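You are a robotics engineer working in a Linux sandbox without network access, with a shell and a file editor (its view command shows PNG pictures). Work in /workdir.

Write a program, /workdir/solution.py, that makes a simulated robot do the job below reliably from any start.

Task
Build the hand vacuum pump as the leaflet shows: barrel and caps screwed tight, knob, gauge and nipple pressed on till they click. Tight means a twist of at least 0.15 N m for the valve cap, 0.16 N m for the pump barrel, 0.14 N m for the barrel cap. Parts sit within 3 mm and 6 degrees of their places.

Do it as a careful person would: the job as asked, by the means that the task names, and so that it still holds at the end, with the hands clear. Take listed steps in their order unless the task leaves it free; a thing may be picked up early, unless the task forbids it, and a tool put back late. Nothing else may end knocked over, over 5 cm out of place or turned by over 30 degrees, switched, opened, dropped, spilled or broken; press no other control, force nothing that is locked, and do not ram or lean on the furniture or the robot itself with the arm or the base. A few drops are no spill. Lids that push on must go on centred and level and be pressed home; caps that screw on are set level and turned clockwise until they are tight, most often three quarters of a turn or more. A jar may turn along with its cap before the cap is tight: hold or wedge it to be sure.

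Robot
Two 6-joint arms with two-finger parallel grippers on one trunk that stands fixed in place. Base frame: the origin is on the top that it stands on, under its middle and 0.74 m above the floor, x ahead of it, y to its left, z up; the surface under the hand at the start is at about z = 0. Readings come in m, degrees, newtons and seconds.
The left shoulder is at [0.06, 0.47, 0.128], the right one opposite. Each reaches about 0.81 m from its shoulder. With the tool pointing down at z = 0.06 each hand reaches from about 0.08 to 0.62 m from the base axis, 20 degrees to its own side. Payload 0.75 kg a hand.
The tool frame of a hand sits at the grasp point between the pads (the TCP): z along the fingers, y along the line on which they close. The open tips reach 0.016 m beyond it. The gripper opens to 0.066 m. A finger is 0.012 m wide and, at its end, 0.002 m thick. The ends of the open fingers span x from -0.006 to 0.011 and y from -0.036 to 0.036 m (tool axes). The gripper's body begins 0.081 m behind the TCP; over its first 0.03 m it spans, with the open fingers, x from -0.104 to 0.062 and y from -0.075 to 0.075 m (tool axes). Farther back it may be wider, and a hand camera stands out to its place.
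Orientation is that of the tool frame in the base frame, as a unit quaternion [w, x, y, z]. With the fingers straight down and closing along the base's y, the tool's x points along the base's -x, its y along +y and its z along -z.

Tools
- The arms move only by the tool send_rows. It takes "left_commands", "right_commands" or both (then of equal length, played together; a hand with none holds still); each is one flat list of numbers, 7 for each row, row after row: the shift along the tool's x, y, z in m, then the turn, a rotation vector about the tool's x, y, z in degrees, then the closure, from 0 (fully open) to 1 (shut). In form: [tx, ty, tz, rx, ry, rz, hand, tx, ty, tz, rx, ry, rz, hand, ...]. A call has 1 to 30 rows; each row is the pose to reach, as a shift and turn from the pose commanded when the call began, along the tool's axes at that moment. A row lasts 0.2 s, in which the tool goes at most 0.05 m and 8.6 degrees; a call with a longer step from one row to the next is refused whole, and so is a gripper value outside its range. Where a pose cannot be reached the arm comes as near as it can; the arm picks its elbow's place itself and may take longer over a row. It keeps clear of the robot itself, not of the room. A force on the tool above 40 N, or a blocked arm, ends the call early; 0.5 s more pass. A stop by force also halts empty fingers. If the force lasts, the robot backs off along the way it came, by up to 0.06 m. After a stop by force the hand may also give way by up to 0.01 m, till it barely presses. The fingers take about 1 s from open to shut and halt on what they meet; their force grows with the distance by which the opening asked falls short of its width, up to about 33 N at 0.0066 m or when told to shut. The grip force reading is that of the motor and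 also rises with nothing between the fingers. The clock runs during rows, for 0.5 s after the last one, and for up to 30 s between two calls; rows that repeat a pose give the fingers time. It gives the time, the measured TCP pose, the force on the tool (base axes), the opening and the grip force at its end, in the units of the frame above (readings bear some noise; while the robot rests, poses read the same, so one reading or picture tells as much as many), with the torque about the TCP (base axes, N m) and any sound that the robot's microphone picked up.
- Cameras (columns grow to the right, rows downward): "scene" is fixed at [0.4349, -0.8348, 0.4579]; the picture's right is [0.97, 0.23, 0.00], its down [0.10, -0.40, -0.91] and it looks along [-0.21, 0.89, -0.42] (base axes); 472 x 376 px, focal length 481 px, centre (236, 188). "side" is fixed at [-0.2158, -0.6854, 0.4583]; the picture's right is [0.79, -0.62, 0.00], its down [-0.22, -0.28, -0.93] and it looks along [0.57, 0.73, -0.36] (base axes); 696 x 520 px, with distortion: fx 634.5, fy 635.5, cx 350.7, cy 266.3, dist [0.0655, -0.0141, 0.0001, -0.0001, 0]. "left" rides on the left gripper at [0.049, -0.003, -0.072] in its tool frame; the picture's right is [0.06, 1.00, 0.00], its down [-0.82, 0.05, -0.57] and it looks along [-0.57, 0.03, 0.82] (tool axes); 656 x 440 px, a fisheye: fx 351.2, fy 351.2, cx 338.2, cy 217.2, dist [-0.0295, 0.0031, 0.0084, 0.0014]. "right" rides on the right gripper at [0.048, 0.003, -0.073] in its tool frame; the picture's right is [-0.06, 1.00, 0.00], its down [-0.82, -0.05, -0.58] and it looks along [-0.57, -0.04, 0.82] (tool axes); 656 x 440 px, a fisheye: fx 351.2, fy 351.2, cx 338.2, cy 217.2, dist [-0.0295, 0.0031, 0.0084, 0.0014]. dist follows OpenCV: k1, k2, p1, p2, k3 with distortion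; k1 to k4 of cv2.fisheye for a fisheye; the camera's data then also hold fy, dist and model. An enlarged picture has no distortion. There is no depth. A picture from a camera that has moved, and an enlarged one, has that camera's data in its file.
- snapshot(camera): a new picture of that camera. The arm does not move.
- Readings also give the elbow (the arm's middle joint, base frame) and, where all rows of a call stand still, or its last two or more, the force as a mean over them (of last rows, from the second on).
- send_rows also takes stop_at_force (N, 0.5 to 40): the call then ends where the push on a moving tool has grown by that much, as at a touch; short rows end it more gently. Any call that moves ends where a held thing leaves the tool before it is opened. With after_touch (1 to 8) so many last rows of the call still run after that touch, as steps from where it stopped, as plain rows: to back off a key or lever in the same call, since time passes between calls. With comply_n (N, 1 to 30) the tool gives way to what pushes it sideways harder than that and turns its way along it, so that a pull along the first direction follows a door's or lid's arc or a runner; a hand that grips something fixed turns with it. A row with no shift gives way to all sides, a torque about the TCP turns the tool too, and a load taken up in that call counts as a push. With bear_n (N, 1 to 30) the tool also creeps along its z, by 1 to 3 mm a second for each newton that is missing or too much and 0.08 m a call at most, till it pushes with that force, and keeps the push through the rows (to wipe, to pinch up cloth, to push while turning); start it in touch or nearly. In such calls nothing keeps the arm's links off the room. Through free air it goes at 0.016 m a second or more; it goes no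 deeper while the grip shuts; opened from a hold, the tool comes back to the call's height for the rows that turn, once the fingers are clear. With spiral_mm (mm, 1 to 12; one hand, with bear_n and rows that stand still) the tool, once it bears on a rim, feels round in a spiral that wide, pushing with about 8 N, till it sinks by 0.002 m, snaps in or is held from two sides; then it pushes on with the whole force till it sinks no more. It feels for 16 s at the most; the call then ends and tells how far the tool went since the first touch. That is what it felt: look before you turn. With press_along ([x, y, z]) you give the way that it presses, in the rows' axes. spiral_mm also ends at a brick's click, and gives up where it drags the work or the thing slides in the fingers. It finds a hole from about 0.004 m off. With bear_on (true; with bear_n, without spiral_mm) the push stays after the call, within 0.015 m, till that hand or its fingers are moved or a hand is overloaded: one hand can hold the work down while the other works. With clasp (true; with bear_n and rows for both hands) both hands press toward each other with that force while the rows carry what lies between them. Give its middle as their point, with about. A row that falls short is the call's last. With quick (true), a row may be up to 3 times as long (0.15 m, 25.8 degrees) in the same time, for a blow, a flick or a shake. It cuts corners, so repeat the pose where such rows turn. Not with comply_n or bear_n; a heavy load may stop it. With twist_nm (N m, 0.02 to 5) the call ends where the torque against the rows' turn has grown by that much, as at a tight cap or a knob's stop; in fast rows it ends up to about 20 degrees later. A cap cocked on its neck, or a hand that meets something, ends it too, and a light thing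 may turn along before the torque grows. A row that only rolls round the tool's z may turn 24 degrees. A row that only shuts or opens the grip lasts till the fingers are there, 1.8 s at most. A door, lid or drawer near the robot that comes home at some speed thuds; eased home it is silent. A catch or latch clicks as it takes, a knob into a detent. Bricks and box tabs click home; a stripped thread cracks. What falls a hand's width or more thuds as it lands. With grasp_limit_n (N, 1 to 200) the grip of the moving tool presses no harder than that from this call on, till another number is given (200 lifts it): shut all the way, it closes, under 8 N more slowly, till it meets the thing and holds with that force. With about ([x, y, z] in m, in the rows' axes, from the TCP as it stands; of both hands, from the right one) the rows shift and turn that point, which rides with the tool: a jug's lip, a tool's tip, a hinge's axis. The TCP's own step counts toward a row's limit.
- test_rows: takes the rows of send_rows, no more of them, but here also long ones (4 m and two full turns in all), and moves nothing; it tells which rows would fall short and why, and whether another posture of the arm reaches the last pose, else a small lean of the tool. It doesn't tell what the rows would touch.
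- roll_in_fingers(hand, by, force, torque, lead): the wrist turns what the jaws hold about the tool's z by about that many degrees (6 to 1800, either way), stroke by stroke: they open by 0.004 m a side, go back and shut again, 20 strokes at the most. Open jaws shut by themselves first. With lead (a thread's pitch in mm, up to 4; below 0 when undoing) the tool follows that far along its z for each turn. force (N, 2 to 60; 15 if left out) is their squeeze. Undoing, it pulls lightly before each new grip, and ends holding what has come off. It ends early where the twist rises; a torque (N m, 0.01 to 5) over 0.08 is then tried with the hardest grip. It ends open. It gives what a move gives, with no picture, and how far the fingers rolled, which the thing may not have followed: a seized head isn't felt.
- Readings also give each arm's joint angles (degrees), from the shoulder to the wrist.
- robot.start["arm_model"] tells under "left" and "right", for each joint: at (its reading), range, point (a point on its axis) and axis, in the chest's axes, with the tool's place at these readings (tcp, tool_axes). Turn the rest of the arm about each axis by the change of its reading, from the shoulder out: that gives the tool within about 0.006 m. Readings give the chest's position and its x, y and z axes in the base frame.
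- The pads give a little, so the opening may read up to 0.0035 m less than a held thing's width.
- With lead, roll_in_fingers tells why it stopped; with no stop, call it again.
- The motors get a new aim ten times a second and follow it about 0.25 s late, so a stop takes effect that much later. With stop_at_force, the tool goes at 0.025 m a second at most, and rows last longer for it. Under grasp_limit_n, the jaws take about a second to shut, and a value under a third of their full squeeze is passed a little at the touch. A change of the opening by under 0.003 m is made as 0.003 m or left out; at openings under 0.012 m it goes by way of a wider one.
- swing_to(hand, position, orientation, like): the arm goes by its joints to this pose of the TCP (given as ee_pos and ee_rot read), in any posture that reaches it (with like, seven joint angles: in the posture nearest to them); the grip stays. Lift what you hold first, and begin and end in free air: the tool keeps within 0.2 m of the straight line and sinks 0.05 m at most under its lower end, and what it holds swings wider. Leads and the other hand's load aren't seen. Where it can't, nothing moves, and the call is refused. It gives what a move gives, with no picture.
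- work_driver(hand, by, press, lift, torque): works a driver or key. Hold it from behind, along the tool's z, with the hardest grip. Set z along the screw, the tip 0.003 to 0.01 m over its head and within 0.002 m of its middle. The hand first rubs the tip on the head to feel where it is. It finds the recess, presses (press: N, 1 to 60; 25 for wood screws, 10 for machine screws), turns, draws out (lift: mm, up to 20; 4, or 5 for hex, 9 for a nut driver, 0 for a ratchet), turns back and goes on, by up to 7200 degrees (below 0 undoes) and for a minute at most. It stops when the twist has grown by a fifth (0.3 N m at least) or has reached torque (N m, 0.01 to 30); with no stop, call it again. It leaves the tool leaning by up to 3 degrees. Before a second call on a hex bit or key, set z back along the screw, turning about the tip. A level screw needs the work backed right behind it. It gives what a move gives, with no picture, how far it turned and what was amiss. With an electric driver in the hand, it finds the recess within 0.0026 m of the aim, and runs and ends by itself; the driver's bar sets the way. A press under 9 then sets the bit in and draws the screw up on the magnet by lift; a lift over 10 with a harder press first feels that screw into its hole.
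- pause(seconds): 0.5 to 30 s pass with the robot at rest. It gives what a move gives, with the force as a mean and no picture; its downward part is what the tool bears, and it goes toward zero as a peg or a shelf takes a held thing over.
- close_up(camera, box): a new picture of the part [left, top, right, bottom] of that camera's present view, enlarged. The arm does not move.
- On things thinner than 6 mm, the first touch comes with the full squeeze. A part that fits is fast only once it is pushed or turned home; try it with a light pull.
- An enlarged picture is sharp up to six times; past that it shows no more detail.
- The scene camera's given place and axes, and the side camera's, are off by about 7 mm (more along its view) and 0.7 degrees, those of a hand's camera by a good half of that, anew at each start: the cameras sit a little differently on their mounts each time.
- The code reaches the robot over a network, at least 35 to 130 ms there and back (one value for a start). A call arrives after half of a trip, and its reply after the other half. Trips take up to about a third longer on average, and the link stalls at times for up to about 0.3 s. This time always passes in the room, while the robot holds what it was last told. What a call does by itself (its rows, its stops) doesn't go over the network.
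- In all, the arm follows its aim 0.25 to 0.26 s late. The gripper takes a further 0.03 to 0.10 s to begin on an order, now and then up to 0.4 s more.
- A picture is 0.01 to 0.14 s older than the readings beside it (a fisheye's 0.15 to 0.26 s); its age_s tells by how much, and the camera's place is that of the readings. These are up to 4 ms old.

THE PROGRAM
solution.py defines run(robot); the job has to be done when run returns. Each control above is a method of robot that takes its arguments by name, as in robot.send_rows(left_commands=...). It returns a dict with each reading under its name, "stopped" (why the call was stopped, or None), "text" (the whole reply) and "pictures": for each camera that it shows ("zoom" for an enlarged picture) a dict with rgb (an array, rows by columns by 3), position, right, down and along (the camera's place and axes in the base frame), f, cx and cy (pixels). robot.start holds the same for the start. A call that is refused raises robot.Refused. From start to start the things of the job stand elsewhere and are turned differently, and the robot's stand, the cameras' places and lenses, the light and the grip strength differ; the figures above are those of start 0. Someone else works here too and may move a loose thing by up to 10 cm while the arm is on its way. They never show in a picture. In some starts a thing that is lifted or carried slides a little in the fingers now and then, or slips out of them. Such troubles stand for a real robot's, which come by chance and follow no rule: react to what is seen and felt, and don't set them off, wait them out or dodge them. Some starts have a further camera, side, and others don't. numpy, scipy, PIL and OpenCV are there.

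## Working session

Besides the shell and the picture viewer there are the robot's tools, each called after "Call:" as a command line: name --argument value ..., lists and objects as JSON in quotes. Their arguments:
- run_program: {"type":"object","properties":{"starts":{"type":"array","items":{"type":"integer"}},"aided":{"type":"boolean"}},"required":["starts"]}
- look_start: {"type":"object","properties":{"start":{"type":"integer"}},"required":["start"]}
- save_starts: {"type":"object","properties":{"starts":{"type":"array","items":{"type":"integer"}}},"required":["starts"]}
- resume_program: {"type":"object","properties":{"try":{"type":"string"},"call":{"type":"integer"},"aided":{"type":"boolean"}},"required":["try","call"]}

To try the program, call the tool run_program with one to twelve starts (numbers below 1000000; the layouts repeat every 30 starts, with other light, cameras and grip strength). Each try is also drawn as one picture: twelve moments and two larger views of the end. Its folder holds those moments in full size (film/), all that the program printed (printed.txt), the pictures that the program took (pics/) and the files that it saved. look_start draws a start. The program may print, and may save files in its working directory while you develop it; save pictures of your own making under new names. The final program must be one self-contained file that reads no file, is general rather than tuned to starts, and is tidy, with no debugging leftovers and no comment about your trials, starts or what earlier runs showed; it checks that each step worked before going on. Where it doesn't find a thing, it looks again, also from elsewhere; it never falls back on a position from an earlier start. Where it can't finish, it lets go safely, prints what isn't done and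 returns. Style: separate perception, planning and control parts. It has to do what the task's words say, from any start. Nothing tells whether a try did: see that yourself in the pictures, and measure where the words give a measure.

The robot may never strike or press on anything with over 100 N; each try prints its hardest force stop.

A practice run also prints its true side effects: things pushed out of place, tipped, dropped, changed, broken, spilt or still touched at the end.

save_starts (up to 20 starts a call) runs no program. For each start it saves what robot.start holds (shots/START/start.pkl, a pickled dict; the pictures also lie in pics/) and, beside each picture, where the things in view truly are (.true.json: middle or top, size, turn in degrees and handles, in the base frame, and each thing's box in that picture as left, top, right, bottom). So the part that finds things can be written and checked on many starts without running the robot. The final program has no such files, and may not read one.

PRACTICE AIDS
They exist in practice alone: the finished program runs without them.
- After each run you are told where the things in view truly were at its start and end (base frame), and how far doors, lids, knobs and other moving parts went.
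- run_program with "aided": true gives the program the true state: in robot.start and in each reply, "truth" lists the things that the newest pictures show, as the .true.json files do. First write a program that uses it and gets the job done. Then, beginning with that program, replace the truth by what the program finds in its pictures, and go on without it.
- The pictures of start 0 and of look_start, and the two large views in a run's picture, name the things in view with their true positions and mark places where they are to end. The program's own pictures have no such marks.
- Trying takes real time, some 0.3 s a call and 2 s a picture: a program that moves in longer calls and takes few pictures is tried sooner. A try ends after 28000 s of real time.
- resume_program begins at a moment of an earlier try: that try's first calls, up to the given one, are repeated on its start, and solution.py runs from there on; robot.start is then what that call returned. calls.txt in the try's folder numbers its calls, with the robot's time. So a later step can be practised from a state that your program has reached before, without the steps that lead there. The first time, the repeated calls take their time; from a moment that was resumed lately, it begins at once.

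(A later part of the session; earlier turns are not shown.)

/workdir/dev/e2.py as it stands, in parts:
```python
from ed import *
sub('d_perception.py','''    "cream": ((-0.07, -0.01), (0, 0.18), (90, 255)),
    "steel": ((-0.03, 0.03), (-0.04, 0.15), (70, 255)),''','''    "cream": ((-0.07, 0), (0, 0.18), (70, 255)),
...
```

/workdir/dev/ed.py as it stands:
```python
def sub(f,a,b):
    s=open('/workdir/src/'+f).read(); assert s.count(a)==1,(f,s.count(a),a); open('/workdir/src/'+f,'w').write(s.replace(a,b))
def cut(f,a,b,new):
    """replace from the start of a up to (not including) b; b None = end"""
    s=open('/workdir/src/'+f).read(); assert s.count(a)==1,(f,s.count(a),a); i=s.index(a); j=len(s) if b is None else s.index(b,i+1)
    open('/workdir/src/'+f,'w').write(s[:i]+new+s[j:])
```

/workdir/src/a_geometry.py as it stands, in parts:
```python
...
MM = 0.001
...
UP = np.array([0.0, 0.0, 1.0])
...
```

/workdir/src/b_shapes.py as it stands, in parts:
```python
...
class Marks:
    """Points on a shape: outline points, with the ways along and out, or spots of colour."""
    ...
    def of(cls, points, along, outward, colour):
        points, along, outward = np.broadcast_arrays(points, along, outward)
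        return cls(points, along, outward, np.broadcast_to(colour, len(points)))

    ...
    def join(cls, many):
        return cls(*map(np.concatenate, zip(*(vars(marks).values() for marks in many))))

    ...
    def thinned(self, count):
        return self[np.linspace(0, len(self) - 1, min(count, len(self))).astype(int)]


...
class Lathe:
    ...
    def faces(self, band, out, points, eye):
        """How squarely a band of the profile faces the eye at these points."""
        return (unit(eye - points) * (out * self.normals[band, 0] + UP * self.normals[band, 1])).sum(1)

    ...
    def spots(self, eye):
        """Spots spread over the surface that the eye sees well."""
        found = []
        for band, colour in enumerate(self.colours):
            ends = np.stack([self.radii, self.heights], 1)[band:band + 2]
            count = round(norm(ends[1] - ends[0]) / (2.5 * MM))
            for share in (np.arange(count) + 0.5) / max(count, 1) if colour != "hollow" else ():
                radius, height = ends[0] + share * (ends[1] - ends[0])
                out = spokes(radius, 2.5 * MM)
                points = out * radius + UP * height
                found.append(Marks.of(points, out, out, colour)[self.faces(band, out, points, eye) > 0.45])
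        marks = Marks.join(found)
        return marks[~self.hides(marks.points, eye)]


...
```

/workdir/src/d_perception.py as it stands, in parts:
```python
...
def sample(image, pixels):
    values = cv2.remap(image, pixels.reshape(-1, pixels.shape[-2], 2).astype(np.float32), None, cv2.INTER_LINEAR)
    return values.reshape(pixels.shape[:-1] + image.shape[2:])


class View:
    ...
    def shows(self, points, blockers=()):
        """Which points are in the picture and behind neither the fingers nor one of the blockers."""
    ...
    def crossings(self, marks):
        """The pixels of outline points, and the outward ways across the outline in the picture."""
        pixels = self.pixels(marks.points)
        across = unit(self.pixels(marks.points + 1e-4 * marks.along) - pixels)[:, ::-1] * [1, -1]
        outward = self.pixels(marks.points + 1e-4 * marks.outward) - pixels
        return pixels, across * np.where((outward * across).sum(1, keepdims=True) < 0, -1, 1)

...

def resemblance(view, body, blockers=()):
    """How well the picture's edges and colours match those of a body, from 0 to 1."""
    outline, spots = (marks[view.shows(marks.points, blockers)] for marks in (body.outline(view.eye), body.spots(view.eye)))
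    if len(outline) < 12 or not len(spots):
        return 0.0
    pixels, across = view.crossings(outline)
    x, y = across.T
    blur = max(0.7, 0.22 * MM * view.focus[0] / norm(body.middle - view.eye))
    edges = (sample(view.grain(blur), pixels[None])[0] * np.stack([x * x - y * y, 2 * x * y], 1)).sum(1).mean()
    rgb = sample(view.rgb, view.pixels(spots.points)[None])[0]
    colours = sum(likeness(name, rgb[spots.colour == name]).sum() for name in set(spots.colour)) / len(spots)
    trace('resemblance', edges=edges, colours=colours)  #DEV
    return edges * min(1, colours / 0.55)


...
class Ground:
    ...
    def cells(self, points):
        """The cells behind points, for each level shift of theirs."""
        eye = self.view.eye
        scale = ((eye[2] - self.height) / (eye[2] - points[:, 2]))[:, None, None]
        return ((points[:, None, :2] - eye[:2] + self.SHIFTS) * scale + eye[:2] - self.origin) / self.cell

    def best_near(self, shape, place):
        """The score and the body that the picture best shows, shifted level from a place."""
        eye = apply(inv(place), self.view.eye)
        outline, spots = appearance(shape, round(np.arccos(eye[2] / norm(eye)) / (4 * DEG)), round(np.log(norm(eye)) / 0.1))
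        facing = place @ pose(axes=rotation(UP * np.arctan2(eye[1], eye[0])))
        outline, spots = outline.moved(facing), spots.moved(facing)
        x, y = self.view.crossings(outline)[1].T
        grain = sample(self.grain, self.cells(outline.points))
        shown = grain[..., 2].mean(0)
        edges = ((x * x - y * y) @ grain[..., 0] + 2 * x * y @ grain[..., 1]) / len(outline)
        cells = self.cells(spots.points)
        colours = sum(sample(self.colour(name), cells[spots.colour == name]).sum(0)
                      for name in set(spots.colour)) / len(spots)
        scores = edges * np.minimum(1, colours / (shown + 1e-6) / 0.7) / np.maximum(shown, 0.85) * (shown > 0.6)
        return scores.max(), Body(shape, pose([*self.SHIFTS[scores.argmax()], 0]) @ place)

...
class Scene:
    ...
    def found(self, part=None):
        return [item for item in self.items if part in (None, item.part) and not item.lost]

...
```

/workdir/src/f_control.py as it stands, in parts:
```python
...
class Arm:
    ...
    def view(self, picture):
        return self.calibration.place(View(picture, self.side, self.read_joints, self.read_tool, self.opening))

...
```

```bash
cd /workdir; cat src/f_control.py
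```

```text
# ======================================================================================
# Control
# ======================================================================================

class Arm:
    """Moves one arm.  Tool poses are the true ones; only the rows are in the frame of the readings."""
    STIFFNESS = np.array([100, 265, 227, 60, 60, 10.4])     # N m per radian

    def __init__(self, robot, side, calibration):
        self.robot, self.side, self.calibration = robot, side, calibration
        self.chain = calibration.chains[side]
        self.load = None            # the item in the fingers, with its pose in the tool frame
        self.heard_snap = False
        self.take_in(robot.start)
        self.command = self.read_tool
        self.closure = float(np.clip(1 - self.opening / FULL_OPENING, 0, 1))

    def take_in(self, reply):
        w, x, y, z = reply[f"{self.side}_ee_rot"]
        self.read_tool = pose(reply[f"{self.side}_ee_pos"], Rotation.from_quat([x, y, z, w]).as_matrix())
        self.read_joints = self.chain.joints(self.read_tool)
        self.opening = reply[f"{self.side}_gripper_width"]
        self.twist = -np.dot(reply[f"{self.side}_torque"], self.read_tool[:3, 2])
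        self.heard_snap |= "snap" in str(reply.get("heard"))
        self.force = np.array(reply[f"{self.side}_force"])  #DEV

    @property
    def joints(self):
        return self.read_joints + self.calibration.offsets(self.side)

    @property
    def tool(self):
        return self.chain.forward(self.joints)[0]

    @property
    def is_empty(self):
        return self.opening < 2.5 * MM

    @property
    def room_to_slide(self):
        """How far the load may slide down before it leaves the fingers."""
        return max(0, apply(self.tool, self.load.hull())[:, 2].max() - apply(self.tool, UP * 2 * PAD)[2])

    @property
    def slack(self):
        """How far friction holds each joint back; the shoulder's grows with the arm's reach."""
        reach = norm((backed(self.read_tool, self.chain.hand)[:3, 3] - self.chain.shoulder)[:2])
        return np.array([0.26, 1.4 * reach, 0.44, 0.03, 0.07, 0.22]) * DEG

    def view(self, picture):
        return self.calibration.place(View(picture, self.side, self.read_joints, self.read_tool, self.opening))

    def call(self, control, **arguments):
        try:
            return getattr(self.robot, control)(**arguments)
        except self.robot.Refused as refusal:
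            raise Trouble(f"the robot refused a call: {refusal}")

    def wait(self, seconds=0.5):
        self.take_in(self.call("pause", seconds=seconds))

    def look(self):
        self.wait()
        return self.view(self.call("snapshot", camera=self.side)["pictures"][self.side])

    def look_closely(self, view, points):
        """An enlarged picture of the part of the present view in which these points lie."""
        pixels = view.pixels(points)
        size = np.clip(1.25 * np.ptp(pixels, axis=0).max(), 110, view.size[1])
        corner = np.clip((pixels.min(0) + pixels.max(0) - size) / 2, 0, view.size - size)
        box = [int(value) for value in (*corner, *(corner + size))]
        return self.view(self.call("close_up", camera=self.side, box=box)["pictures"]["zoom"])

    def send(self, commands, **options):
        """Plays poses as rows, in as many calls as it takes.  Gives the reason of a stop, or None."""
        rows = []
        for first, last in zip([self.command, *commands], commands):
            shift, turn = np.split(motion_vector(inv(first) @ last), 2)
            only_rolls = norm(turn[:2]) < 0.1 * DEG and norm(shift) < 0.5 * MM
            count = int(max(norm(shift) / 0.045, norm(turn) / ((23 if only_rolls else 8.3) * DEG))) + 1
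            rows += [between(first, last, (k + 1) / count) for k in range(count)]
        for batch in (rows[k:k + 30] for k in range(0, len(rows), 30)):
            steps = [motion_vector(inv(self.command) @ row) for row in batch]
            numbers = [float(value) for six in steps for value in (*six[:3], *six[3:] / DEG, self.closure)]
            reply = self.call("send_rows", **{f"{self.side}_commands": numbers}, **options)
            self.take_in(reply)
            self.command = self.read_tool if reply["stopped"] else batch[-1]
            if self.load and (self.is_empty or "left the tool" in str(reply["stopped"])):
                raise Surprise(f"the {self.load.part.name} slipped out of the fingers")
            if reply["stopped"]:
                return reply["stopped"]
        return None

    def follow(self, tools, free=np.inf, push=0.0, **options):
        """Goes through poses, leading each joint by its slack and by what a push downward (N) bends it.
        A miss under the free distance tells of free air; it then corrects the belief about the commanded pose."""
        path, slack = np.vstack([self.joints, self.chain.joints(np.array(tools))]), self.slack
        if abs(np.diff(path, axis=0)).max() > 90 * DEG:
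            raise Trouble("the arm can't follow this path")
        lead = np.clip(np.diff(path, axis=0) * len(tools) / (0.04 * DEG), -1, 1) * slack
        bend = self.chain.forward(path[-1])[1][2] * -push / self.STIFFNESS
        commands = path[1:] + lead + bend - self.calibration.offsets(self.side)
        expected = self.read_joints
        for command in commands:
            expected = np.clip(expected, command - slack, command + slack)
        stop = self.send([self.chain.forward(command)[0] for command in commands], **options)
        if not stop and distance(self.tool, tools[-1]) < free:
            self.command = self.chain.forward(commands[-1] + 0.5 * (self.read_joints - expected))[0]
        return stop

    def glide(self, goal, step=4 * MM, **options):
        """Goes slowly and straight to a pose nearby."""
        start = self.tool
        shift, turn = np.split(motion_vector(inv(start) @ goal), 2)
        count = int(max(norm(shift), 0.1 * norm(turn)) / step) + 1
        stop = self.follow([between(start, goal, (k + 1) / count) for k in range(count)], **options)
        note('   glide', self.side, (self.tool - goal)[:3, 3] / MM, rotation_vector(self.tool[:3, :3] @ goal[:3, :3].T) / DEG, 'z %.1f' % (self.tool[2, 3] / MM), 'F', self.force, stop or '')  #DEV
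        return stop

    def approach(self, goal):
        """Goes along the fingers to a pose, in ever shorter steps, each of which mends the error of the last."""
        start = self.tool
        stations = [backed(goal, way) for way in np.array([40, 24, 12, 5]) * MM if way < distance(start, goal) - 3 * MM]
        for station in stations + [goal]:
            for _ in range(3):
                stop = self.glide(station)
                if stop or distance(self.tool, station) < (2.5 if station is goal else 6) * MM:
                    break
            if stop or distance(self.tool, station) > 6 * MM:
                self.glide(start, free=0)
                raise Trouble("the fingers met something")

    def press(self, above, force, floor=0.0):
        """Pushes down on the plumb line of a pose for as long as the hand sinks and is over the floor."""
        aim = above.copy()
        while True:
            height = self.tool[2, 3]
            self.follow([raised(aim, height - aim[2, 3] - depth) for depth in (MM, 2 * MM)], free=0, push=force)
            note('   press', force, 'z %.1f' % (self.tool[2, 3] / MM), (self.tool - above)[:2, 3] / MM, 'F', self.force, 'w %.1f' % (self.opening / MM), self.heard_snap)  #DEV
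            aim[:2, 3] += 0.6 * (above - self.tool)[:2, 3]
            if self.tool[2, 3] > height - MM or self.tool[2, 3] < floor:
                return

    def press_till_snap(self, above, forces, floor):
        for force in forces:
            if not self.heard_snap and self.tool[2, 3] > floor:
                self.press(above, force, floor)

    def turn_till(self, twist, tools):
        """Goes through poses one by one; tells if the twist against the turn passed this on the way."""
        for tool in tools:
            self.follow([tool], free=0)
            note('    tighten %.0f %.2f' % (azimuth_of(self.tool) / DEG, self.twist))  #DEV
            if self.twist > twist:
                return True
        return False

    def set_opening(self, opening):
        self.closure = float(np.clip(1 - opening / FULL_OPENING, 0, 1))
        self.send([self.command])

    def grip(self, part):
        """Shuts the fingers; tells if they hold something as wide as the part."""
        self.set_opening(0)
        return -5 * MM < self.opening - part.grip_width < 3 * MM

    def let_go(self, part):
        """Stops pushing and opens the fingers."""
        self.glide(raised(self.tool, 0.5 * MM), free=0)
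        self.load = None
        self.set_opening(part.opening)

    def back_off(self, part):
        self.glide(backed(self.tool, way_out(part, pitch_of(self.tool)) + 25 * MM), step=7 * MM)

    def lower(self, bottom, heights):
        """Lowers the load through heights over a pose till something bears it."""
        for height in heights:
            goal = raised(bottom, height) @ inv(self.load.pose)
            self.glide(goal, free=3.5 * MM)
            if (self.tool - goal)[2, 3] > 4.5 * MM:
                break


class Arms:
    """Takes the arms through free air, one at a time."""

    def __init__(self, robot, scene):
        self.scene, self.parked = scene, set()
        self.by_side = {side: Arm(robot, side, scene.calibration) for side in SIDES}
        self.active = None

    def __getitem__(self, side):
        return self.by_side[side]

    def __iter__(self):
        return iter(self.by_side.values())

    def travel(self, arm, goal):
        points = hand_points(arm.opening)
        if arm.load:
            points = np.vstack([points, arm.load.hull(), arm.load.hull() - arm.room_to_slide * arm.tool[2, :3]])
        stop = arm.follow(plan_route(arm.chain, arm.tool, goal, points, self.scene.surroundings()))
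        note('move', arm.side, goal[:3, 3] / MM, 'az %.0f' % (azimuth_of(goal) / DEG), (arm.tool - goal)[:3, 3] / MM)  #DEV
        if stop or distance(arm.tool, goal) > 25 * MM:
            raise Trouble(f"the {arm.side} arm didn't get where it was sent")

    def park(self, arm):
        if arm not in self.parked:
            self.travel(arm, pose((0.28, 0.45 * arm.chain.outward, 0.26), hand_axes(0, 0)))
            self.parked.add(arm)

    def move(self, arm, goal):
        for other in self:
            if other is not arm:
                self.park(other)
        self.parked.discard(arm)
        self.active = arm
        self.travel(arm, goal)
```

```bash
cd /workdir; cat src/g_job.py
```

```text
# ======================================================================================
# Looking about
# ======================================================================================

FAIR_MATCH, GOOD_MATCH = 0.5, 0.63


class Watch:
    """Takes the hands' cameras to where they see well, and keeps the scene up to date."""

    def __init__(self, arms, scene, start):
        self.arms, self.scene, self.calibration = arms, scene, scene.calibration
        self.lenses = {arm.side: arm.view(start["pictures"][arm.side]) for arm in arms}

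    def look_from(self, arm, tool):
        self.arms.move(arm, tool)
        if arm.closure > 0 and not arm.load:
            arm.set_opening(FULL_OPENING)
        return arm.look()

    def sweep(self, arm):
        """Views of the arm's half of the table."""
        outward = arm.chain.outward
        for y in (0.04, 0.15, 0.26, 0.37, 0.48):
            yield self.look_from(arm, pose((0.28, y * outward, 0.23), hand_axes(-outward * np.pi / 2, -8 * DEG)))

    def lookouts(self, points):
        """Views of some points from several sides, each by the nearer arm if it can."""
        middle = points.mean(0)
        for turn in np.array([0, 80, -80]) * DEG:
            for arm in sorted(self.arms, key=lambda arm: norm(middle - arm.chain.shoulder)):
                tool = plan_lookout(arm.chain, self.lenses[arm.side], points, [turn], -8 * DEG,
                                    middle[2] + np.array([0.11, 0.15, 0.2]), self.scene.surroundings())
                if tool is not None:
                    yield self.look_from(arm, tool)
                    break

    def views_around(self, place, reach):
        """Views of what lies within reach of a place, if there is one, and then of the whole table."""
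        if place is not None:
            yield from self.lookouts(place[:3, 3] * [1, 1, 0] + 0.01 * UP + spokes(reach, reach) * reach)
        for side in reversed(SIDES):
            yield from self.sweep(self.arms[side])

    def measure(self, view, shape, guess, shifts, blockers=()):
        """Fits a round body near a guessed pose, give or take the level shifts (mm), in the view and then in an
        enlarged picture.  It changes its tilt only if that matches clearly better.  Gives the body and its match."""
        model, yaw = Body(shape, pose()), 0.01 + 10 * np.sin(tilt_of(guess))
        level = adjoint(inv(guess) @ pose(Body(shape, guess).middle, leaning(azimuth_of(guess), 0)))
        priors = [level @ spread_of(shifts, (tilt, tilt, yaw)) @ level.T for tilt in (0.25, 6)]
        roughs = [fit_outline(view, model, guess, prior, (5, 3.5, 2.2, 1.5), blockers) for prior in priors]
        if not roughs[0].length:
            return Body(shape, guess), 0.0
        close = self.arms[view.side].look_closely(view, np.vstack([Body(shape, rough.pose).hull() for rough in roughs]))
        bodies = [Body(shape, fit_outline(close, model, guess, prior, (2, 1.2, 0.7, 0.5), blockers, rough.pose).pose)
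                  for prior, rough in zip(priors, roughs)]
        matches = [resemblance(close, body, blockers) for body in bodies]
        best = int(matches[1] > matches[0] + 0.15)
        trace('examine', view=close, pose=bodies[best].pose, guess=guess, shifts=shifts, radius=shape.radius, height=shape.height, match=matches)  #DEV
        return bodies[best], matches[best]

    def examine(self, view, shape, guesses, shifts, blockers=()):
        """Measures near one guess after the other till it matches well; a later one has to match clearly better."""
        best, best_match = self.measure(view, shape, guesses[0], shifts, blockers)
        for guess in guesses[1:]:
            if best_match < GOOD_MATCH:
                body, match = self.measure(view, shape, guess, shifts, blockers)
                note('    other guess %.2f against %.2f' % (match, best_match), (body.middle - best.middle) / MM)  #DEV
                if match > best_match + 0.12:
                    best, best_match = body, match
        return best, best_match

    def see_foot(self, view):
        """Updates the calibration from the foot in this view, wherever it stands; tells if it was seen."""
        load = self.arms[view.side].load
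        fit = fit_foot(view, self.scene, [Body(load.shape, view.tool @ load.pose)] if load else [])
        if fit:
            self.calibration.update(view, fit)
        else: note('FOOT NOT SEEN')  #DEV
        return fit is not None

    def find_foot(self):
        place = self.calibration.foot if self.calibration.knows_foot else None
        if not any(map(self.see_foot, self.views_around(place, 0.12))):
            raise Trouble("the pump's foot wasn't found")

    def see_site(self, view):
        """Takes the foot's place from this view above all, for work at one of its sites."""
        before = apply(self.calibration.foot, Foot.SPREAD)
        self.calibration.loosen_foot(MM, 0.3 * DEG)
        if not self.see_foot(view):
            self.find_foot()
            raise Trouble("the pump's foot was out of sight")
        if norm(apply(self.calibration.foot, Foot.SPREAD) - before, axis=1).max() > 15 * MM:
            raise Surprise("the pump's foot had moved")

    def see_load(self, view):
        """Measures how the load sits in the fingers.  Gives how far it has slid down in them."""
        arm = self.arms[view.side]
        before = Body(arm.load.shape, view.tool @ arm.load.pose)
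        guesses = [raised(before.pose, -slide) for slide in np.arange(0, arm.room_to_slide + MM, 6 * MM)]
        body, match = self.examine(view, before.shape, guesses, (2.5, 1, 2.5))
        change = motion_vector(inv(before.pose) @ body.pose); note('in hand', arm.load.part.name, 'match %.2f' % match, change[:3] / MM, change[3:5] / DEG)  #DEV
        if match < FAIR_MATCH:
            return 0.0
        arm.load.pose = inv(view.tool) @ body.pose
        return before.middle[2] - body.middle[2]

    def calibrate(self, arm):
        """Looks at the foot with the wrist in several postures."""
        for turn, pitch in ((-135, 0), (-70, -12), (0, 25), (0, -15), (70, 12), (135, 0)):
            tool = plan_lookout(arm.chain, self.lenses[arm.side], apply(self.calibration.foot, Foot.SPREAD),
                                [turn * DEG], pitch * DEG, (0.15, 0.2, 0.25), self.scene.surroundings())
            if tool is not None:
                self.see_foot(self.look_from(arm, tool))
            else: note('no lookout', turn, pitch)  #DEV
        c = self.calibration; note('state', arm.side, c.offsets(arm.side) / DEG, c.state[c.MOUNT[arm.side]][:3] / MM, c.state[c.MOUNT[arm.side]][3:] / DEG, 'foot', c.state[24:26] / MM, c.state[26] / DEG)  #DEV

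    def spot_standing(self, view):
        """Seeks all lost parts upright beside the foot, and looks closely at each likely place."""
        ground = Ground(view, TRAY_FLOOR, MM)
        places = [pose(tile) for tile in ground.tiles()]
        candidates = [(score, part, body) for part in dict.fromkeys(item.part for item in self.scene.lost())
                      for score, body in ground.search(part.shape, places)[:8]]
        for score, part, body in sorted(candidates, key=lambda candidate: -candidate[0]):
            if self.scene.lost(part) and self.scene.air_under(body) > -TRAY_RIM:
                _, match = self.measure(view, part.shape, body.pose, (6, 6, 2.5), self.scene.bodies())
                note('candidate', part.name, 'score %.2f match %.2f' % (score, match), body.pose[:3, 3] / MM, nearest_truth(body))  #DEV
                if match > GOOD_MATCH:
                    item = self.scene.lost(part)[0]
                    item.pose, item.lost = body.pose, False

    def is_illusion(self, view, body):
        """Whether a body would be inside something, or would hide something that is in plain sight."""
        return self.scene.is_taken(body) or any(
            body.hides(other.spots(view.eye).points, view.eye).mean() > 0.5
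            and self.measure(view, other.shape, other.pose, (6, 6, 2.5))[1] > GOOD_MATCH for other in self.scene.bodies())

    def spot_stray(self, view, item):
        """Seeks a lost item however it stands or lies; tells if it was found."""
        found = []
        for rough in search_stray(Ground(view, TRAY_FLOOR, MM), item.part, self.scene):
            ends = [self.measure(view, item.shape, rough.turned_to(axis).pose, (6, 6, 5), self.scene.bodies())
                    for axis in (rough.axis, -rough.axis)]
            for body, match in ends: note('stray', item.part.name, 'match %.2f' % match, len(body.outline(view.eye)), body.middle / MM, body.axis, nearest_truth(body)) if match > FAIR_MATCH else 0  #DEV
            # A mouth that faces the camera adds to the outline, so the end that explains more of it is the right one.
            body, match = max(ends, key=lambda end: (end[1] + 0.02 * end[0].axis[2]) * len(end[0].outline(view.eye)) ** 0.5)
            if match > GOOD_MATCH:
                found.append((match + 0.03 * abs(body.axis[2]), body))
        for _, body in sorted(found, key=lambda entry: -entry[0]):
            if not self.is_illusion(view, body):
                item.pose, item.lost = plausible_pose(body, view), False
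                return True
            note('illusion', body.middle / MM)  #DEV
        return False

    def survey(self):
        """Finds the foot, calibrates both arms on it, and takes stock of the parts."""
        self.find_foot()
        for side in reversed(SIDES):
            self.calibrate(self.arms[side])
        for view in itertools.chain(*map(self.sweep, self.arms)):
            self.spot_standing(view)
            if not self.scene.lost():
                break
        self.scene.stands = [item.pose[:3, 3] for item in self.scene.found()]
        self.scene.front = max([stand[0] + 0.03 for stand in self.scene.stands], default=self.scene.front)

    def locate(self, part):
        """The part of this kind that is nearest to the foot.  One that has gone astray is sought first."""
        for item in self.scene.lost(part):
            if item.pose is not None or not self.scene.found(part):
                if not any(self.spot_stray(view, item) for view in self.views_around(item.pose, 0.09)):
                    raise Trouble(f"the {part.name} wasn't found")
        return min(self.scene.found(part), key=lambda item: norm(item.middle - self.calibration.foot[:3, 3]))

    def confirm(self, arm, item):
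        """Measures anew where an item is; it has to be about where it was."""
        view, before = arm.look(), Body(item.shape, item.pose)
        _, body = Ground(view, item.lowest, MM).best_near(item.shape, item.pose)
        body, match = self.measure(view, item.shape, body.pose, (6, 6, 2.5), self.scene.bodies(item))
        note('confirm', item.part.name, 'match %.2f' % match, (body.pose - item.pose)[:3, 3] / MM, body.pose[:3, 3] / MM, 'tilt %.1f' % (tilt_of(body.pose) / DEG), nearest_truth(body))  #DEV
        item.lost = match < FAIR_MATCH
        if not item.lost:
            item.pose = plausible_pose(body, view)
        if item.lost or norm(item.middle - before.middle) > 15 * MM or item.axis @ before.axis < np.cos(14 * DEG):
            raise Surprise(f"the {item.part.name} wasn't where it had been")

    def inspect(self, step, expected, limit):
        """Tells if a part is seen to sit level at its site, lower than the limit.  If it isn't even past the
        site's rim, it counts as a loose part again."""
        fitted, askew, entered = self.scene.fitted(step), None, False
        heights = [expected, *(at for at in np.arange(step.home, step.rim + MM, 6 * MM) if abs(at - expected) > 3 * MM)]
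        around = step if step.fastening in ("screw", "click") else None
        hull = Body(fitted.shape, self.scene.site(step, expected)).hull()
        convincing = FAIR_MATCH if step.part is PISTON else GOOD_MATCH      # only the piston's rod shows
        for view in itertools.chain([self.arms.active.look()], self.lookouts(hull)):
            self.see_foot(view)
            blockers = [body for body in self.scene.bodies(step=around) if body.shape is not fitted.shape]
            body, match = self.examine(view, fitted.shape, [self.scene.site(step, at) for at in heights],
                                       (1.5, 1.5, 3), blockers)
            *aside, height = (body.pose - self.scene.site(step, 0))[:3, 3]
            note('CHECK', step.part.name, 'match %.2f' % match, np.array([*aside, height - expected]) / MM, 'tilt %.1f' % (tilt_of(body.pose) / DEG), nearest_truth(body))  #DEV
            if match > convincing and body.upright and norm(aside) < 4 * MM and height < step.entered:
                fitted.pose[2, 3], entered = height, True
                if height < limit:
                    return True
            elif match > GOOD_MATCH:
                askew = plausible_pose(body, view)
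        if not entered:
            self.scene.unfit(step, askew)
        return False


# ======================================================================================
# The job
# ======================================================================================

ATTEMPTS = 12                   # at each step
HOME = 2.5 * MM                 # how much too high a part that is home may seem
LEAD = 2 * MM / (360 * DEG)     # of the threads
TIGHT = 0.26                    # N m beyond the twist with which a thread runs
PECKS = np.vstack([np.zeros((2, 3)), heading(np.array([0, 180, 90, 270]) * DEG) * 1.5 * MM,
                   heading(np.array([45, 225, 135, 315]) * DEG) * 2.8 * MM])


class Builder:
    """Carries out the leaflet's steps."""

    def __init__(self, robot):
        self.scene = Scene(Calibration({side: Chain(robot.start, side) for side in SIDES}))
        self.arms = Arms(robot, self.scene)
        self.watch = Watch(self.arms, self.scene, robot.start)
        self.planner = Planner(self.scene, self.watch.lenses)

    @property
    def clicked(self):
        return any(arm.heard_snap for arm in self.arms)

    def pick(self, arm, item, plan):
        relative, away = inv(item.pose) @ plan.grip, way_out(plan.part, pitch_of(plan.grip))
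        arm.set_opening(plan.part.opening)
        self.arms.move(arm, backed(plan.grip, away + 30 * MM))
        self.watch.confirm(arm, item)
        arm.glide(backed(item.pose @ relative, away + 10 * MM))
        self.watch.confirm(arm, item)
        arm.approach(item.pose @ relative)
        if not arm.grip(plan.part):
            item.lost = True
            arm.let_go(plan.part)
            arm.back_off(plan.part)
            raise Trouble(f"the {item.part.name} wasn't gripped")
        note('gripped', item.part.name, '%.1f' % (arm.opening / MM))  #DEV
        self.scene.items.remove(item)
        arm.load = replace(item, pose=held_pose(arm.tool, item))
        arm.glide(raised(arm.tool, 21 * MM + max(0, -self.scene.air_under(item))))

    def release(self, arm):
        """Opens the fingers and backs away.  Gives the item, which is lost till it is seen to have settled."""
        part, place = arm.load.part, arm.tool @ arm.load.pose
        arm.let_go(part)
        item = self.scene.drop(part, place)
        arm.back_off(part)
        return item

    def set_down(self, arm, place):
        self.arms.move(arm, backed(raised(place, 8 * MM) @ inv(arm.load.pose), 30 * MM))
        self.watch.see_load(arm.look())
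        arm.lower(place, np.array([12, 5, 0, -4, -8]) * MM)
        item = self.release(arm)
        if item.upright:
            item.pose, item.lost = item.turned_to(UP).pose, False

    def take_bearings(self, arm):
        view = arm.look()
        self.watch.see_site(view)
        if self.watch.see_load(view) > 12 * MM:
            raise Surprise(f"the {arm.load.part.name} slid too far in the fingers")

    def insert(self, arm, step, azimuth):
        """Brings the load to its site and lowers it till it rests there.  Caught on a rim, it tries again beside."""
        def aim(height, offset=(0, 0, 0)):
            return pose(offset) @ self.scene.site(step, height, azimuth) @ inv(arm.load.pose)

        def height_now():
            return (arm.tool @ arm.load.pose)[2, 3]

        def is_over_site():
            return norm((arm.tool - aim(0))[:2, 3]) < 4.5 * MM

        stations = sorted({*np.arange(step.rest - 2 * MM, step.rim, 7 * MM), step.clear + 2 * MM, step.clear + 5 * MM,
                           *np.arange(step.rim + 2 * MM, step.clear, 7 * MM)}, reverse=True)
        self.arms.move(arm, backed(aim(step.clear + 8 * MM), 30 * MM))
        self.take_bearings(arm)
        arm.glide(aim(step.clear + 10 * MM))
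        for attempt, offset in enumerate(PECKS):
            self.take_bearings(arm)
            if arm.chain.leeway(aim(step.rest)) < 0:
                break
            arm.lower(pose(offset) @ self.scene.site(step, 0, azimuth), [at for at in stations if at < height_now() - MM])
            note('lowered', step.part.name, '%.1f' % (height_now() / MM), 'rest', step.rest / MM)  #DEV
            for force in range(4, 29 if step.fastening == "push" else 9, 4):
                if force > 4 + 2 * attempt and height_now() > step.rim - 2 * MM:
                    break
                arm.press(aim(0, offset), force, aim(step.rest + MM)[2, 3])
                if height_now() < min(step.rest + 3 * MM, step.entered):
                    break
            if height_now() < step.entered and is_over_site():
                note('seated', step.part.name, '%.1f' % (height_now() / MM), 'rest', step.rest / MM, 'attempt', attempt, 'force', force)  #DEV
                return
            note('CAUGHT', step.part.name, '%.1f' % (height_now() / MM), 'rim', step.rim / MM, 'attempt', attempt, 'force', force)  #DEV
            arm.glide(aim(max(height_now(), step.rim - 4 * MM) + 12 * MM), free=6 * MM)
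        raise Trouble(f"the {step.part.name} didn't go into its place")

    def seat(self, step):
        """Sets a part at its site: by way of a stand if it has fallen over, or is out of the fitting arm's reach."""
        for _ in range(5):
            if self.scene.fitted(step) and (self.clicked or self.watch.inspect(step, step.rest, step.entered)):
                return
            item = self.watch.locate(step.part)
            plan = self.planner.transfer(step, item) if item.upright else self.planner.righting(item)
            note('PLAN', step.part.name, plan.way[0], 'cost %.1f pitch %.0f take %.0f' % (plan.cost, plan.way[1] / DEG, azimuth_of(plan.grip) / DEG), 'ENDS' * (plan.part is not step.part), 'give %.0f' % (plan.azimuth / DEG) if plan.release is None else 'release %s tilt %.0f' % (plan.release[:3, 3] / MM, tilt_of(plan.release) / DEG))  #DEV
            arm = self.arms[plan.way[0]]
            self.pick(arm, item, plan)
            if plan.release is not None:
                self.set_down(arm, plan.release)
                continue
            self.insert(arm, step, plan.azimuth)
            if step.fastening == "click":
                arm.press_till_snap(arm.tool, range(8, 25, 4), arm.tool[2, 3] - 6 * MM)
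                note('CLICK', step.part.name, arm.heard_snap)  #DEV
            self.release(arm)
        raise Trouble(f"the {step.part.name} didn't stay in its place")

    def press_home(self, step):
        """Presses a part down with the shut fingertips."""
        plan = self.planner.pressing(step)
        note('PRESS', step.part.name, plan.way[0], plan.way[1] / DEG, plan.azimuth / DEG)  #DEV
        arm, height = self.arms[plan.way[0]], max(step.rest, self.scene.fitted(step).pose[2, 3])

        def touch(at):
            return grip_poses(plan.part, self.scene.site(step, at)[:3, 3], plan.azimuth, plan.way[1])[0]

        arm.set_opening(plan.part.opening)
        self.arms.move(arm, backed(touch(height), 30 * MM))
        self.watch.see_site(arm.look())
        arm.set_opening(0)
        arm.approach(backed(touch(height), 8 * MM))
        arm.glide(touch(height + 3 * MM), free=0)
        arm.press_till_snap(touch(height), (4, 10, 17, 24, 30), touch(step.home - 6 * MM)[2, 3])
        arm.glide(raised(arm.tool, 3 * MM), free=0)
        arm.glide(backed(arm.tool, 30 * MM))
        arm.set_opening(step.part.opening)

    def screw(self, step):
        """Turns a part clockwise, stroke by stroke, till the twist rises well beyond that of its running thread."""
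        plan = self.planner.screwing(step)
        (side, pitch), part, turned = plan.way, step.part, 0.0
        note('SCREW', side, 'cost %.1f' % plan.cost, np.array([pitch, plan.first, plan.last, plan.entry]) / DEG)  #DEV
        arm = self.arms[side]

        def grips(first, last, spacing, lead=0.0):
            azimuths = np.linspace(first, last, int(abs(last - first) / spacing) + 2)[1:]
            heights = np.maximum(step.home, step.rest - LEAD * turned - lead * (first - azimuths))
            return list(grip_poses(part, self.scene.site(step, 0)[:3, 3] + heights[:, None] * UP, azimuths, pitch))

        def azimuth_now():
            middle = (plan.first + plan.last) / 2
            return middle + wrapped(azimuth_of(arm.tool) - middle)

        arm.set_opening(part.opening)
        self.arms.move(arm, backed(grips(plan.entry, plan.entry, 1)[0], way_out(part, pitch) + 25 * MM))
        self.watch.see_site(arm.look())
        arm.approach(grips(plan.entry, plan.entry, 1)[0])
        swing, stroke = (20 * DEG, 10 * DEG) if pitch == 0 else (8 * DEG, 8 * DEG)
        tight, running, stalls = False, [0.14], 0
        while not tight and turned < 6.5 * 360 * DEG and stalls < 6:
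            arm.follow(grips(azimuth_now(), plan.first, swing))
            if not arm.grip(part):
                arm.set_opening(part.opening)
                break
            start = azimuth_now()
            stop = arm.follow(grips(start, plan.last, stroke, LEAD), free=0, twist_nm=0.12)
            turned += start - azimuth_now()
            note('  stroke', '%.0f' % (turned / DEG), 'twist %.2f' % arm.twist, 'w %.1f' % (arm.opening / MM), (arm.tool - grips(azimuth_now(), azimuth_now(), 1)[0])[:3, 3] / MM, stop)  #DEV
            if stop:
                end = max(plan.last - 4 * DEG, azimuth_now() - 27 * DEG)
                twist = np.median(running) + max(TIGHT - 0.02 * stalls, 0.2)
                tight, stalls = arm.turn_till(twist, grips(azimuth_now(), end, 3 * DEG)), stalls + 1
                if tight: note('TIGHT', part.name, 'turned %.0f twist %.2f running %.2f' % (turned / DEG, arm.twist, np.median(running)))  #DEV
            else:
                running.append(arm.twist)
            arm.set_opening(part.opening)
        arm.follow(grips(azimuth_now(), plan.entry, swing))
        arm.back_off(part)
        if not tight:
            raise Trouble(f"the {part.name} didn't get tight")

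    def fasten(self, step):
        """Takes a seated part home, unless it is there already."""
        lies_home = step.rest == step.home and self.scene.fitted(step).pose[2, 3] < step.home + HOME
        if step.fastening == "set" or lies_home or self.clicked:
            return
        (self.screw if step.fastening == "screw" else self.press_home)(step)
        if not (self.clicked if step.fastening == "click" else self.watch.inspect(step, step.home, step.home + HOME)):
            raise Trouble(f"the {step.part.name} didn't go home")

    def assemble(self, step, after_trouble):
        """Does a step.  After trouble with the barrel, the loose spring under it may have been knocked off."""
        if after_trouble and step.part is BARREL and not self.scene.fitted(step):
            self.assemble(STEPS[STEPS.index(step) - 1], False)
        self.seat(step)
        self.fasten(step)
        self.scene.settle(step)

    def free_hands(self):
        """Puts down what the hands hold, or notes that it has fallen, and opens them."""
        for arm in self.arms:
            if arm.load:
                arm.wait()
                if arm.is_empty:
                    self.scene.drop(arm.load.part, arm.tool @ arm.load.pose)
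                    arm.load = None
                else:
                    self.set_down(arm, self.planner.putting_back(arm.side, arm.load))
            if arm.closure == 1:
                arm.set_opening(min(FULL_OPENING, arm.opening + 20 * MM))

    def persist(self, action):
        """Tries an action, which is told whether there has been trouble, till it works."""
        self.planner.failures.clear()
        for arm in self.arms:
            arm.heard_snap = False
        for attempt in range(ATTEMPTS):
            try:
                self.free_hands()
                return action(attempt > 0)
            except Trouble as trouble:
                note('TROUBLE', trouble)  #DEV
                if not isinstance(trouble, Surprise):
                    self.planner.shun_last_way()
                if attempt == ATTEMPTS - 1:
                    raise

    def withdraw(self):
        for arm in self.arms:
            self.arms.park(arm)


def run(robot):
    builder, undone = Builder(robot), list(STEPS)
    try:
        builder.persist(lambda _: builder.watch.survey())
        while undone:
            builder.persist(functools.partial(builder.assemble, undone[0]))
            undone.pop(0)
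    except Trouble as trouble:
        print(f"Stopped, since {trouble}.  Not done: " + ", ".join(step.part.name for step in undone) + ".")
    try:
        builder.persist(lambda _: builder.withdraw())
    except Trouble as trouble:
        print(f"The hands aren't clear, since {trouble}.")
```

```bash
cd /workdir/dev; export OMP_NUM_THREADS=1; timeout 550 python3 sp.py; cat harness.py; cat slip.py; cat res.py
```

```text
107 42 0.83 e 0.83 tex 0.89 err 9 tilt 0 0
107 426 0.52 e 0.56 tex 0.63 err 6 tilt 90 90
107 430 0.67 e 0.60 tex 0.37 err 340 tilt 148 90
107 433 0.50 e 0.54 tex -0.00 err 374 tilt 90 90
107 434 0.58 e 0.51 tex 0.05 err 243 tilt 90 90
107 445 0.52 e 0.49 tex 0.00 err 379 tilt 97 90
107 452 0.67 e 0.67 tex -0.01 err 342 tilt 89 90
107 463 0.71 e 0.71 tex -0.04 err 361 tilt 87 90
107 473 0.58 e 0.45 tex 0.10 err 419 tilt 83 90
107 477 0.56 e 0.56 tex 0.08 err 527 tilt 80 90
107 478 0.53 e 0.53 tex 0.06 err 518 tilt 100 90
107 479 0.59 e 0.59 tex 0.09 err 448 tilt 97 90
107 484 0.70 e 0.70 tex 0.03 err 395 tilt 86 90
107 485 0.71 e 0.71 tex 0.01 err 393 tilt 94 90
107 486 0.58 e 0.43 tex -0.03 err 368 tilt 90 90
107 488 0.53 e 0.53 tex -0.03 err 345 tilt 60 90
107 494 0.57 e 0.53 tex 0.03 err 386 tilt 94 90
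107 498 0.53 e 0.47 tex -0.02 err 387 tilt 94 90
107 510 0.53 e 0.53 tex -0.01 err 352 tilt 90 90
107 511 0.60 e 0.54 tex -0.02 err 352 tilt 90 90
107 535 0.55 e 0.55 tex 0.11 err 434 tilt 100 90
121 38 0.90 e 0.89 tex 0.93 err 3 tilt 0 0
121 557 0.86 e 0.79 tex 0.94 err 6 tilt 0 0
121 561 0.84 e 0.78 tex 0.90 err 8 tilt 0 0
121 596 0.64 e 0.61 tex 0.65 err 10 tilt 90 90
121 598 0.54 e 0.54 tex 0.09 err 138 tilt 90 90
121 605 0.79 e 0.77 tex 0.62 err 4 tilt 90 90
121 607 0.53 e 0.53 tex 0.01 err 213 tilt 100 90
121 610 0.51 e 0.42 tex 0.15 err 155 tilt 76 90
121 634 0.60 e 0.53 tex 0.19 err 144 tilt 81 90
121 635 0.55 e 0.44 tex 0.05 err 194 tilt 104 90
121 648 0.73 e 0.71 tex 0.68 err 2 tilt 90 90
137 44 0.85 e 0.81 tex 0.87 err 7 tilt 0 0
137 339 0.82 e 0.82 tex 0.89 err 4 tilt 1 0
137 343 0.74 e 0.71 tex 0.88 err 7 tilt 0 0
137 353 0.75 e 0.72 tex 0.81 err 8 tilt 0 0
137 357 0.73 e 0.72 tex 0.84 err 8 tilt 1 1
137 367 0.88 e 0.88 tex 0.93 err 2 tilt 0 0
137 529 0.70 e 0.64 tex 0.33 err 433 tilt 32 90
137 533 0.56 e 0.52 tex 0.07 err 329 tilt 90 90
137 534 0.55 e 0.52 tex 0.08 err 328 tilt 90 90
137 535 0.63 e 0.63 tex 0.14 err 301 tilt 90 90
137 536 0.65 e 0.65 tex 0.14 err 301 tilt 90 90
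137 542 0.55 e 0.41 tex 0.17 err 284 tilt 90 90
132 34 0.77 e 0.76 tex 0.61 err 8 tilt 0 0
132 374 0.86 e 0.86 tex 0.84 err 10 tilt 20 0
132 376 0.76 e 0.67 tex 0.97 err 48 tilt 20 0
132 378 0.63 e 0.63 tex 0.51 err 21 tilt 60 0
132 380 0.60 e 0.63 tex 0.47 err 152 tilt 135 0
132 388 0.64 e 0.64 tex 0.56 err 7 tilt 20 0
132 402 0.62 e 0.62 tex 0.66 err 10 tilt 1 20
132 403 0.53 e 0.47 tex 0.71 err 14 tilt 1 20
132 417 0.89 e 0.88 tex 0.92 err 3 tilt 0 0
132 431 0.74 e 0.69 tex 0.84 err 5 tilt 0 0
132 435 0.68 e 0.68 tex 0.84 err 5 tilt 0 0
132 446 0.90 e 0.90 tex 0.91 err 3 tilt 0 0
77 46 0.83 e 0.81 tex 0.89 err 9 tilt 0 0
77 357 0.74 e 0.74 tex 0.82 err 5 tilt 0 0
77 371 0.67 e 0.67 tex 0.82 err 8 tilt 0 0
77 375 0.69 e 0.69 tex 0.77 err 6 tilt 1 1
77 386 0.91 e 0.89 tex 0.92 err 2 tilt 0 0


# ---------------- development harness (not part of the final program) ----------------
import pickle as _pickle, time as _time, traceback as _traceback
np.set_printoptions(precision=2, suppress=True, linewidth=220, floatmode='fixed', sign=' ')
_LOG, _TRACE, _FILE = [], [], []
def note(*a):
    if not _FILE: _FILE.append(open('notes.txt', 'w'))
    print(f'[{len(_LOG) - 1}]', *a, file=_FILE[0], flush=True)
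def trace(kind, **k):
    if 'view' in k:
        v = k.pop('view'); k['view'] = {n: x for n, x in vars(v).items() if n != 'rgb'}
    _TRACE.append((kind, len(_LOG) - 1, k))
_view_init = View.__init__
def _view_init2(self, picture, *a):
    _view_init(self, picture, *a); self.call = picture.get('call', 0)
View.__init__ = _view_init2
class _Log:
    def __init__(s, robot):
        s.r = robot; s.start = robot.start; s.Refused = robot.Refused; _LOG.append(('start', {}, s.strip(robot.start)))
    def strip(s, r):
        o = {k: v for k, v in r.items() if k != 'pictures'}
        o['pictures'] = {c: {k: v for k, v in p.items() if k != 'rgb'} for c, p in r.get('pictures', {}).items()}
        return o
    def __getattr__(s, n):
        f = getattr(s.r, n)
        def g(**k):
            t = _time.time(); r = f(**k); o = s.strip(r); o['real'] = _time.time() - t; _LOG.append((n, k, o))
            for p in r.get('pictures', {}).values(): p['call'] = len(_LOG) - 1
            extra = [l for l in r['text'].split('\n') if l and not l.startswith(('time_s', 'left_', 'right_', 'chest', 'left j', 'right j', 'stops so far'))]
            if extra and n not in ('snapshot', 'close_up'): note(n, '>>', ' | '.join(extra))
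            return r
        return g
def truth(name):
    for n, k, r in _LOG[::-1]:
        if 'truth' in r and r['pictures']:
            return [(t['centre'], t.get('yaw'), t.get('tilt'), t['foot_top_z']) for t in r['truth'] if t['name'] == name]
_run = run
def run(robot):
    t = _time.time()
    try: _run(_Log(robot))
    except Exception: note(_traceback.format_exc()); print('CRASH')
    finally:
        note('END real %.0f s, cpu %.0f s, sim %s' % (_time.time() - t, _time.process_time(), [r['time_s'] for n, k, r in _LOG if 'time_s' in r][-1]))
        _pickle.dump((_LOG, _TRACE), open('log.pkl', 'wb'))
def nearest_truth(body):
    for n, k, r in _LOG[::-1]:
        if r.get('truth') and r['pictures']:
            t = min([t for t in r['truth'] if 'foot_top_z' in t] or [dict(name='-', centre=[9,9,9], foot_top_z=[0])], key=lambda t: norm(np.array(t['centre']) - body.middle))
            return 'TRUE %s %s z %.0f tilt %s' % (t['name'], ((body.middle - t['centre']) / MM).round(), t['foot_top_z'][0] / MM, t.get('tilt'))
    return ''
# emulates slips out of the fingers during carries
SLIP_RATE = 0.35
_send, _RNG, _DONE = Arm.send, [], set()
def _send2(self, commands, **options):
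    if not _RNG: _RNG.append(np.random.default_rng(int(abs(sum(self.robot.start['left_ee_pos'])) * 1e4) + SLIP_SEED))
    rng = _RNG[0]
    if self.load and len(commands) > 7 and distance(commands[0], commands[-1]) > 0.06 and id(self.load) not in _DONE:
        _DONE.add(id(self.load)); _KEEP.append(self.load)
        if (self.load.part.name, len(self.scene_ref.foot.bodies)) not in _DONE and rng.random() < SLIP_RATE:
            _DONE.add((self.load.part.name, len(self.scene_ref.foot.bodies)))
            k = rng.integers(1, len(commands) + 1)
            _send(self, commands[:k])
            load, self.load = self.load, None
            note('SLIP', load.part.name, k, len(commands), (self.tool @ load.pose)[:3, 3] / MM)
            self.closure = float(np.clip(1 - (self.opening + 6 * MM) / FULL_OPENING, 0, 1)); _send(self, [self.command])
            self.closure = 1.0; _send(self, [self.command])
            self.load = load
            raise Surprise('slipped (emulated)')
    return _send(self, commands, **options)
_KEEP, SLIP_SEED = [], 0
Arm.send = _send2
_arms_init = Arms.__init__
def _arms_init2(self, robot, scene):
    _arms_init(self, robot, scene)
    for arm in self: arm.scene_ref = scene
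Arms.__init__ = _arms_init2
# one line per start: outcome from the notes and the last truth
import sys,glob,pickle,re
for d in sorted(glob.glob('/workdir/runs/%03d_start*'%int(sys.argv[1])),key=lambda d:int(d.split('start')[1])):
    n=open(d+'/notes.txt').read(); p=open(d+'/printed.txt').read().strip()
    tr=re.findall(r'TROUBLE (.*)',n)
    print(d.split('_')[1],'slips',n.count('SLIP'),'caught',n.count('CAUGHT'),'troubles',len(tr),'|',p[:110],'|',re.findall(r'sim (\S+)',n))
    for t in dict.fromkeys(tr):
        if 'emulated' not in t: print('     ',tr.count(t),t)
```

```bash
cd /workdir/dev; cat > e5.py <<'EOF'
from ed import *
sub('b_shapes.py','''                found.append(Marks.of(points, out, out, colour)[self.faces(band, out, points, eye) > 0.45])
''','''                found.append(Marks.of(points, np.cross(UP, out), UP, colour)[self.faces(band, out, points, eye) > 0.45])
''')
sub('d_perception.py','''def resemblance(view, body, blockers=()):
    """How well the picture's edges and colours match those of a body, from 0 to 1."""
    outline, spots = (marks[view.shows(marks.points, blockers)] for marks in (body.outline(view.eye), body.spots(view.eye)))
    if len(outline) < 12 or not len(spots):
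        return 0.0
    pixels, across = view.crossings(outline)
    x, y = across.T
    blur = max(0.7, 0.22 * MM * view.focus[0] / norm(body.middle - view.eye))
    edges = (sample(view.grain(blur), pixels[None])[0] * np.stack([x * x - y * y, 2 * x * y], 1)).sum(1).mean()
''','''def with_windings(outline, spots):
    """An outline, together with as many points on a coil's windings."""
    return Marks.join([outline, spots[spots.colour == "coil"].thinned(len(outline))])


def expected_grain(view, marks):
    """The doubled directions of the edges at these points.  A coil's are faint, so they count for more."""
    x, y = view.crossings(marks)[1].T
    return np.array([x * x - y * y, 2 * x * y]) * np.where(marks.colour == "coil", 1.1, 1)


def resemblance(view, body, blockers=()):
    """How well the picture's edges and colours match those of a body, from 0 to 1."""
    outline, spots = (marks[view.shows(marks.points, blockers)]
                      for marks in (body.outline(view.eye), body.spots(view.eye)))
    if len(outline) < 12 or not len(spots):
        return 0.0
    outline = with_windings(outline, spots)
    blur = max(0.7, 0.22 * MM * view.focus[0] / norm(body.middle - view.eye))
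    grain = sample(view.grain(blur), view.pixels(outline.points)[None])[0]
    edges = (grain * expected_grain(view, outline).T).sum(1).mean()
''')
sub('d_perception.py','''        x, y = self.view.crossings(outline)[1].T
        grain = sample(self.grain, self.cells(outline.points))
        shown = grain[..., 2].mean(0)
        edges = ((x * x - y * y) @ grain[..., 0] + 2 * x * y @ grain[..., 1]) / len(outline)
''','''        grain, expected = sample(self.grain, self.cells(outline.points)), expected_grain(self.view, outline)
        shown = grain[..., 2].mean(0)
        edges = (expected[0] @ grain[..., 0] + expected[1] @ grain[..., 1]) / len(outline)
''')
EOF
PYTHONPATH=. python3 e5.py; cat an.py; cat s1.py | head -50
```

```text
import sys; sys.path.insert(0,'/workdir/dev')
import load,pickle,glob,cv2
TR=[]
def trace(kind,**k): TR.append((kind,k))
load.load(globals())
cv2.setLogLevel(0)
def rundir(n,start=None): return sorted(glob.glob(f'/workdir/runs/{int(n):03d}_start{start if start is not None else "*"}'))
FILES={}
def read(d):
    L,T=pickle.load(open(d+'/log.pkl','rb'))
    fs=sorted(glob.glob(d+'/pics/*.png'),key=lambda f:int(f.split('/')[-1].split('_')[0])); fs=[f for f in fs if '/000_' not in f]
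    calls=[i for i,(n,k,r) in enumerate(L) if i and r['pictures']]
    FILES[d]=dict(zip(calls[::-1],fs[::-1]))
    return L,T
def mkview(d,v):
    V=View.__new__(View); V.__dict__.update(v); f=FILES[d][v['call']] if v['call'] else f"{d}/pics/000_{v['side']}.png"
    V.rgb=cv2.imread(f)[:,:,::-1].astype(np.float32); return V
def truths(L,i=None):
    out={}
    for n,k,r in (L if i is None else L[i:i+1]):
        for t in r.get('truth',[]) or []: out[(t['name'],tuple(t['centre']))]=t
    return list(out.values())
def bgr(v,g=1): return ((v.rgb[:,:,::-1]/255)**g*255).astype(np.uint8).copy()
def drawfit(v,k,scale=1,im=None):
    if im is None: im=cv2.resize(bgr(v),None,fx=scale,fy=scale,interpolation=cv2.INTER_AREA if scale<1 else cv2.INTER_CUBIC)
    for p,a in zip(k['pixels'],k['trust']): cv2.circle(im,tuple(np.round((p+.5)*scale-.5).astype(int).tolist()),1,(0,255,0) if a>.5 else (255,0,255),-1)
    return im
def sheet(ims,cols,name='a',size=None):
    if size: ims=[cv2.resize(i,size,interpolation=cv2.INTER_AREA) for i in ims]
    h=max(i.shape[0] for i in ims); w=max(i.shape[1] for i in ims); ims=[cv2.copyMakeBorder(i,0,h-i.shape[0],0,w-i.shape[1],0) for i in ims]
    ims+=[ims[0]*0]*(-len(ims)%cols); cv2.imwrite(f'/workdir/dev/img/{name}.png',np.vstack([np.hstack(ims[k:k+cols]) for k in range(0,len(ims),cols)]))
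def label(im,t): cv2.putText(im,str(t),(4,14),0,.45,(0,0,0),3); cv2.putText(im,str(t),(4,14),0,.45,(0,255,255),1); return im
from an import *
import time
PARTS={s.part.name:s.part for s in STEPS}
def stances(part):
    return [part.shape.resting(np.zeros(3), az, t) for az,t in [(0,0),(0,np.pi)]+[(a,part.lying) for a in np.arange(0,360,15)*DEG]]
for d in rundir(30)[:int(sys.argv[1])]:
    L,T=read(d)
    for n,(kind,i,k) in enumerate(T):
        if kind=='drop' and k['truth']['tilt']>3:
            v=mkview(d,k['view']); part=PARTS[k['name']]; t0=time.time()
            g=Ground(v,3*MM,MM); t1=time.time(); c=search_body(g,part.shape,stances(part)); t2=time.time()
            tr=np.array(k['truth']['centre'])
            err=[norm((Body(part.shape,p).middle-tr)[:2]) for s,p in c]
            good=[j for j,e in enumerate(err) if e<0.022]
            bad=[j for j,e in enumerate(err) if e>0.04]
            print(d[-3:],i,k['name'],k['truth']['tilt'],'n',len(c),'%.1f %.1f s'%(t1-t0,t2-t1),'true rank',good[:1],'%.2f tilt %.0f err %.0f'%(c[good[0]][0],tilt_of(c[good[0]][1])/DEG,err[good[0]]/MM) if good else '', 'false %.2f'%c[bad[0]][0])
```

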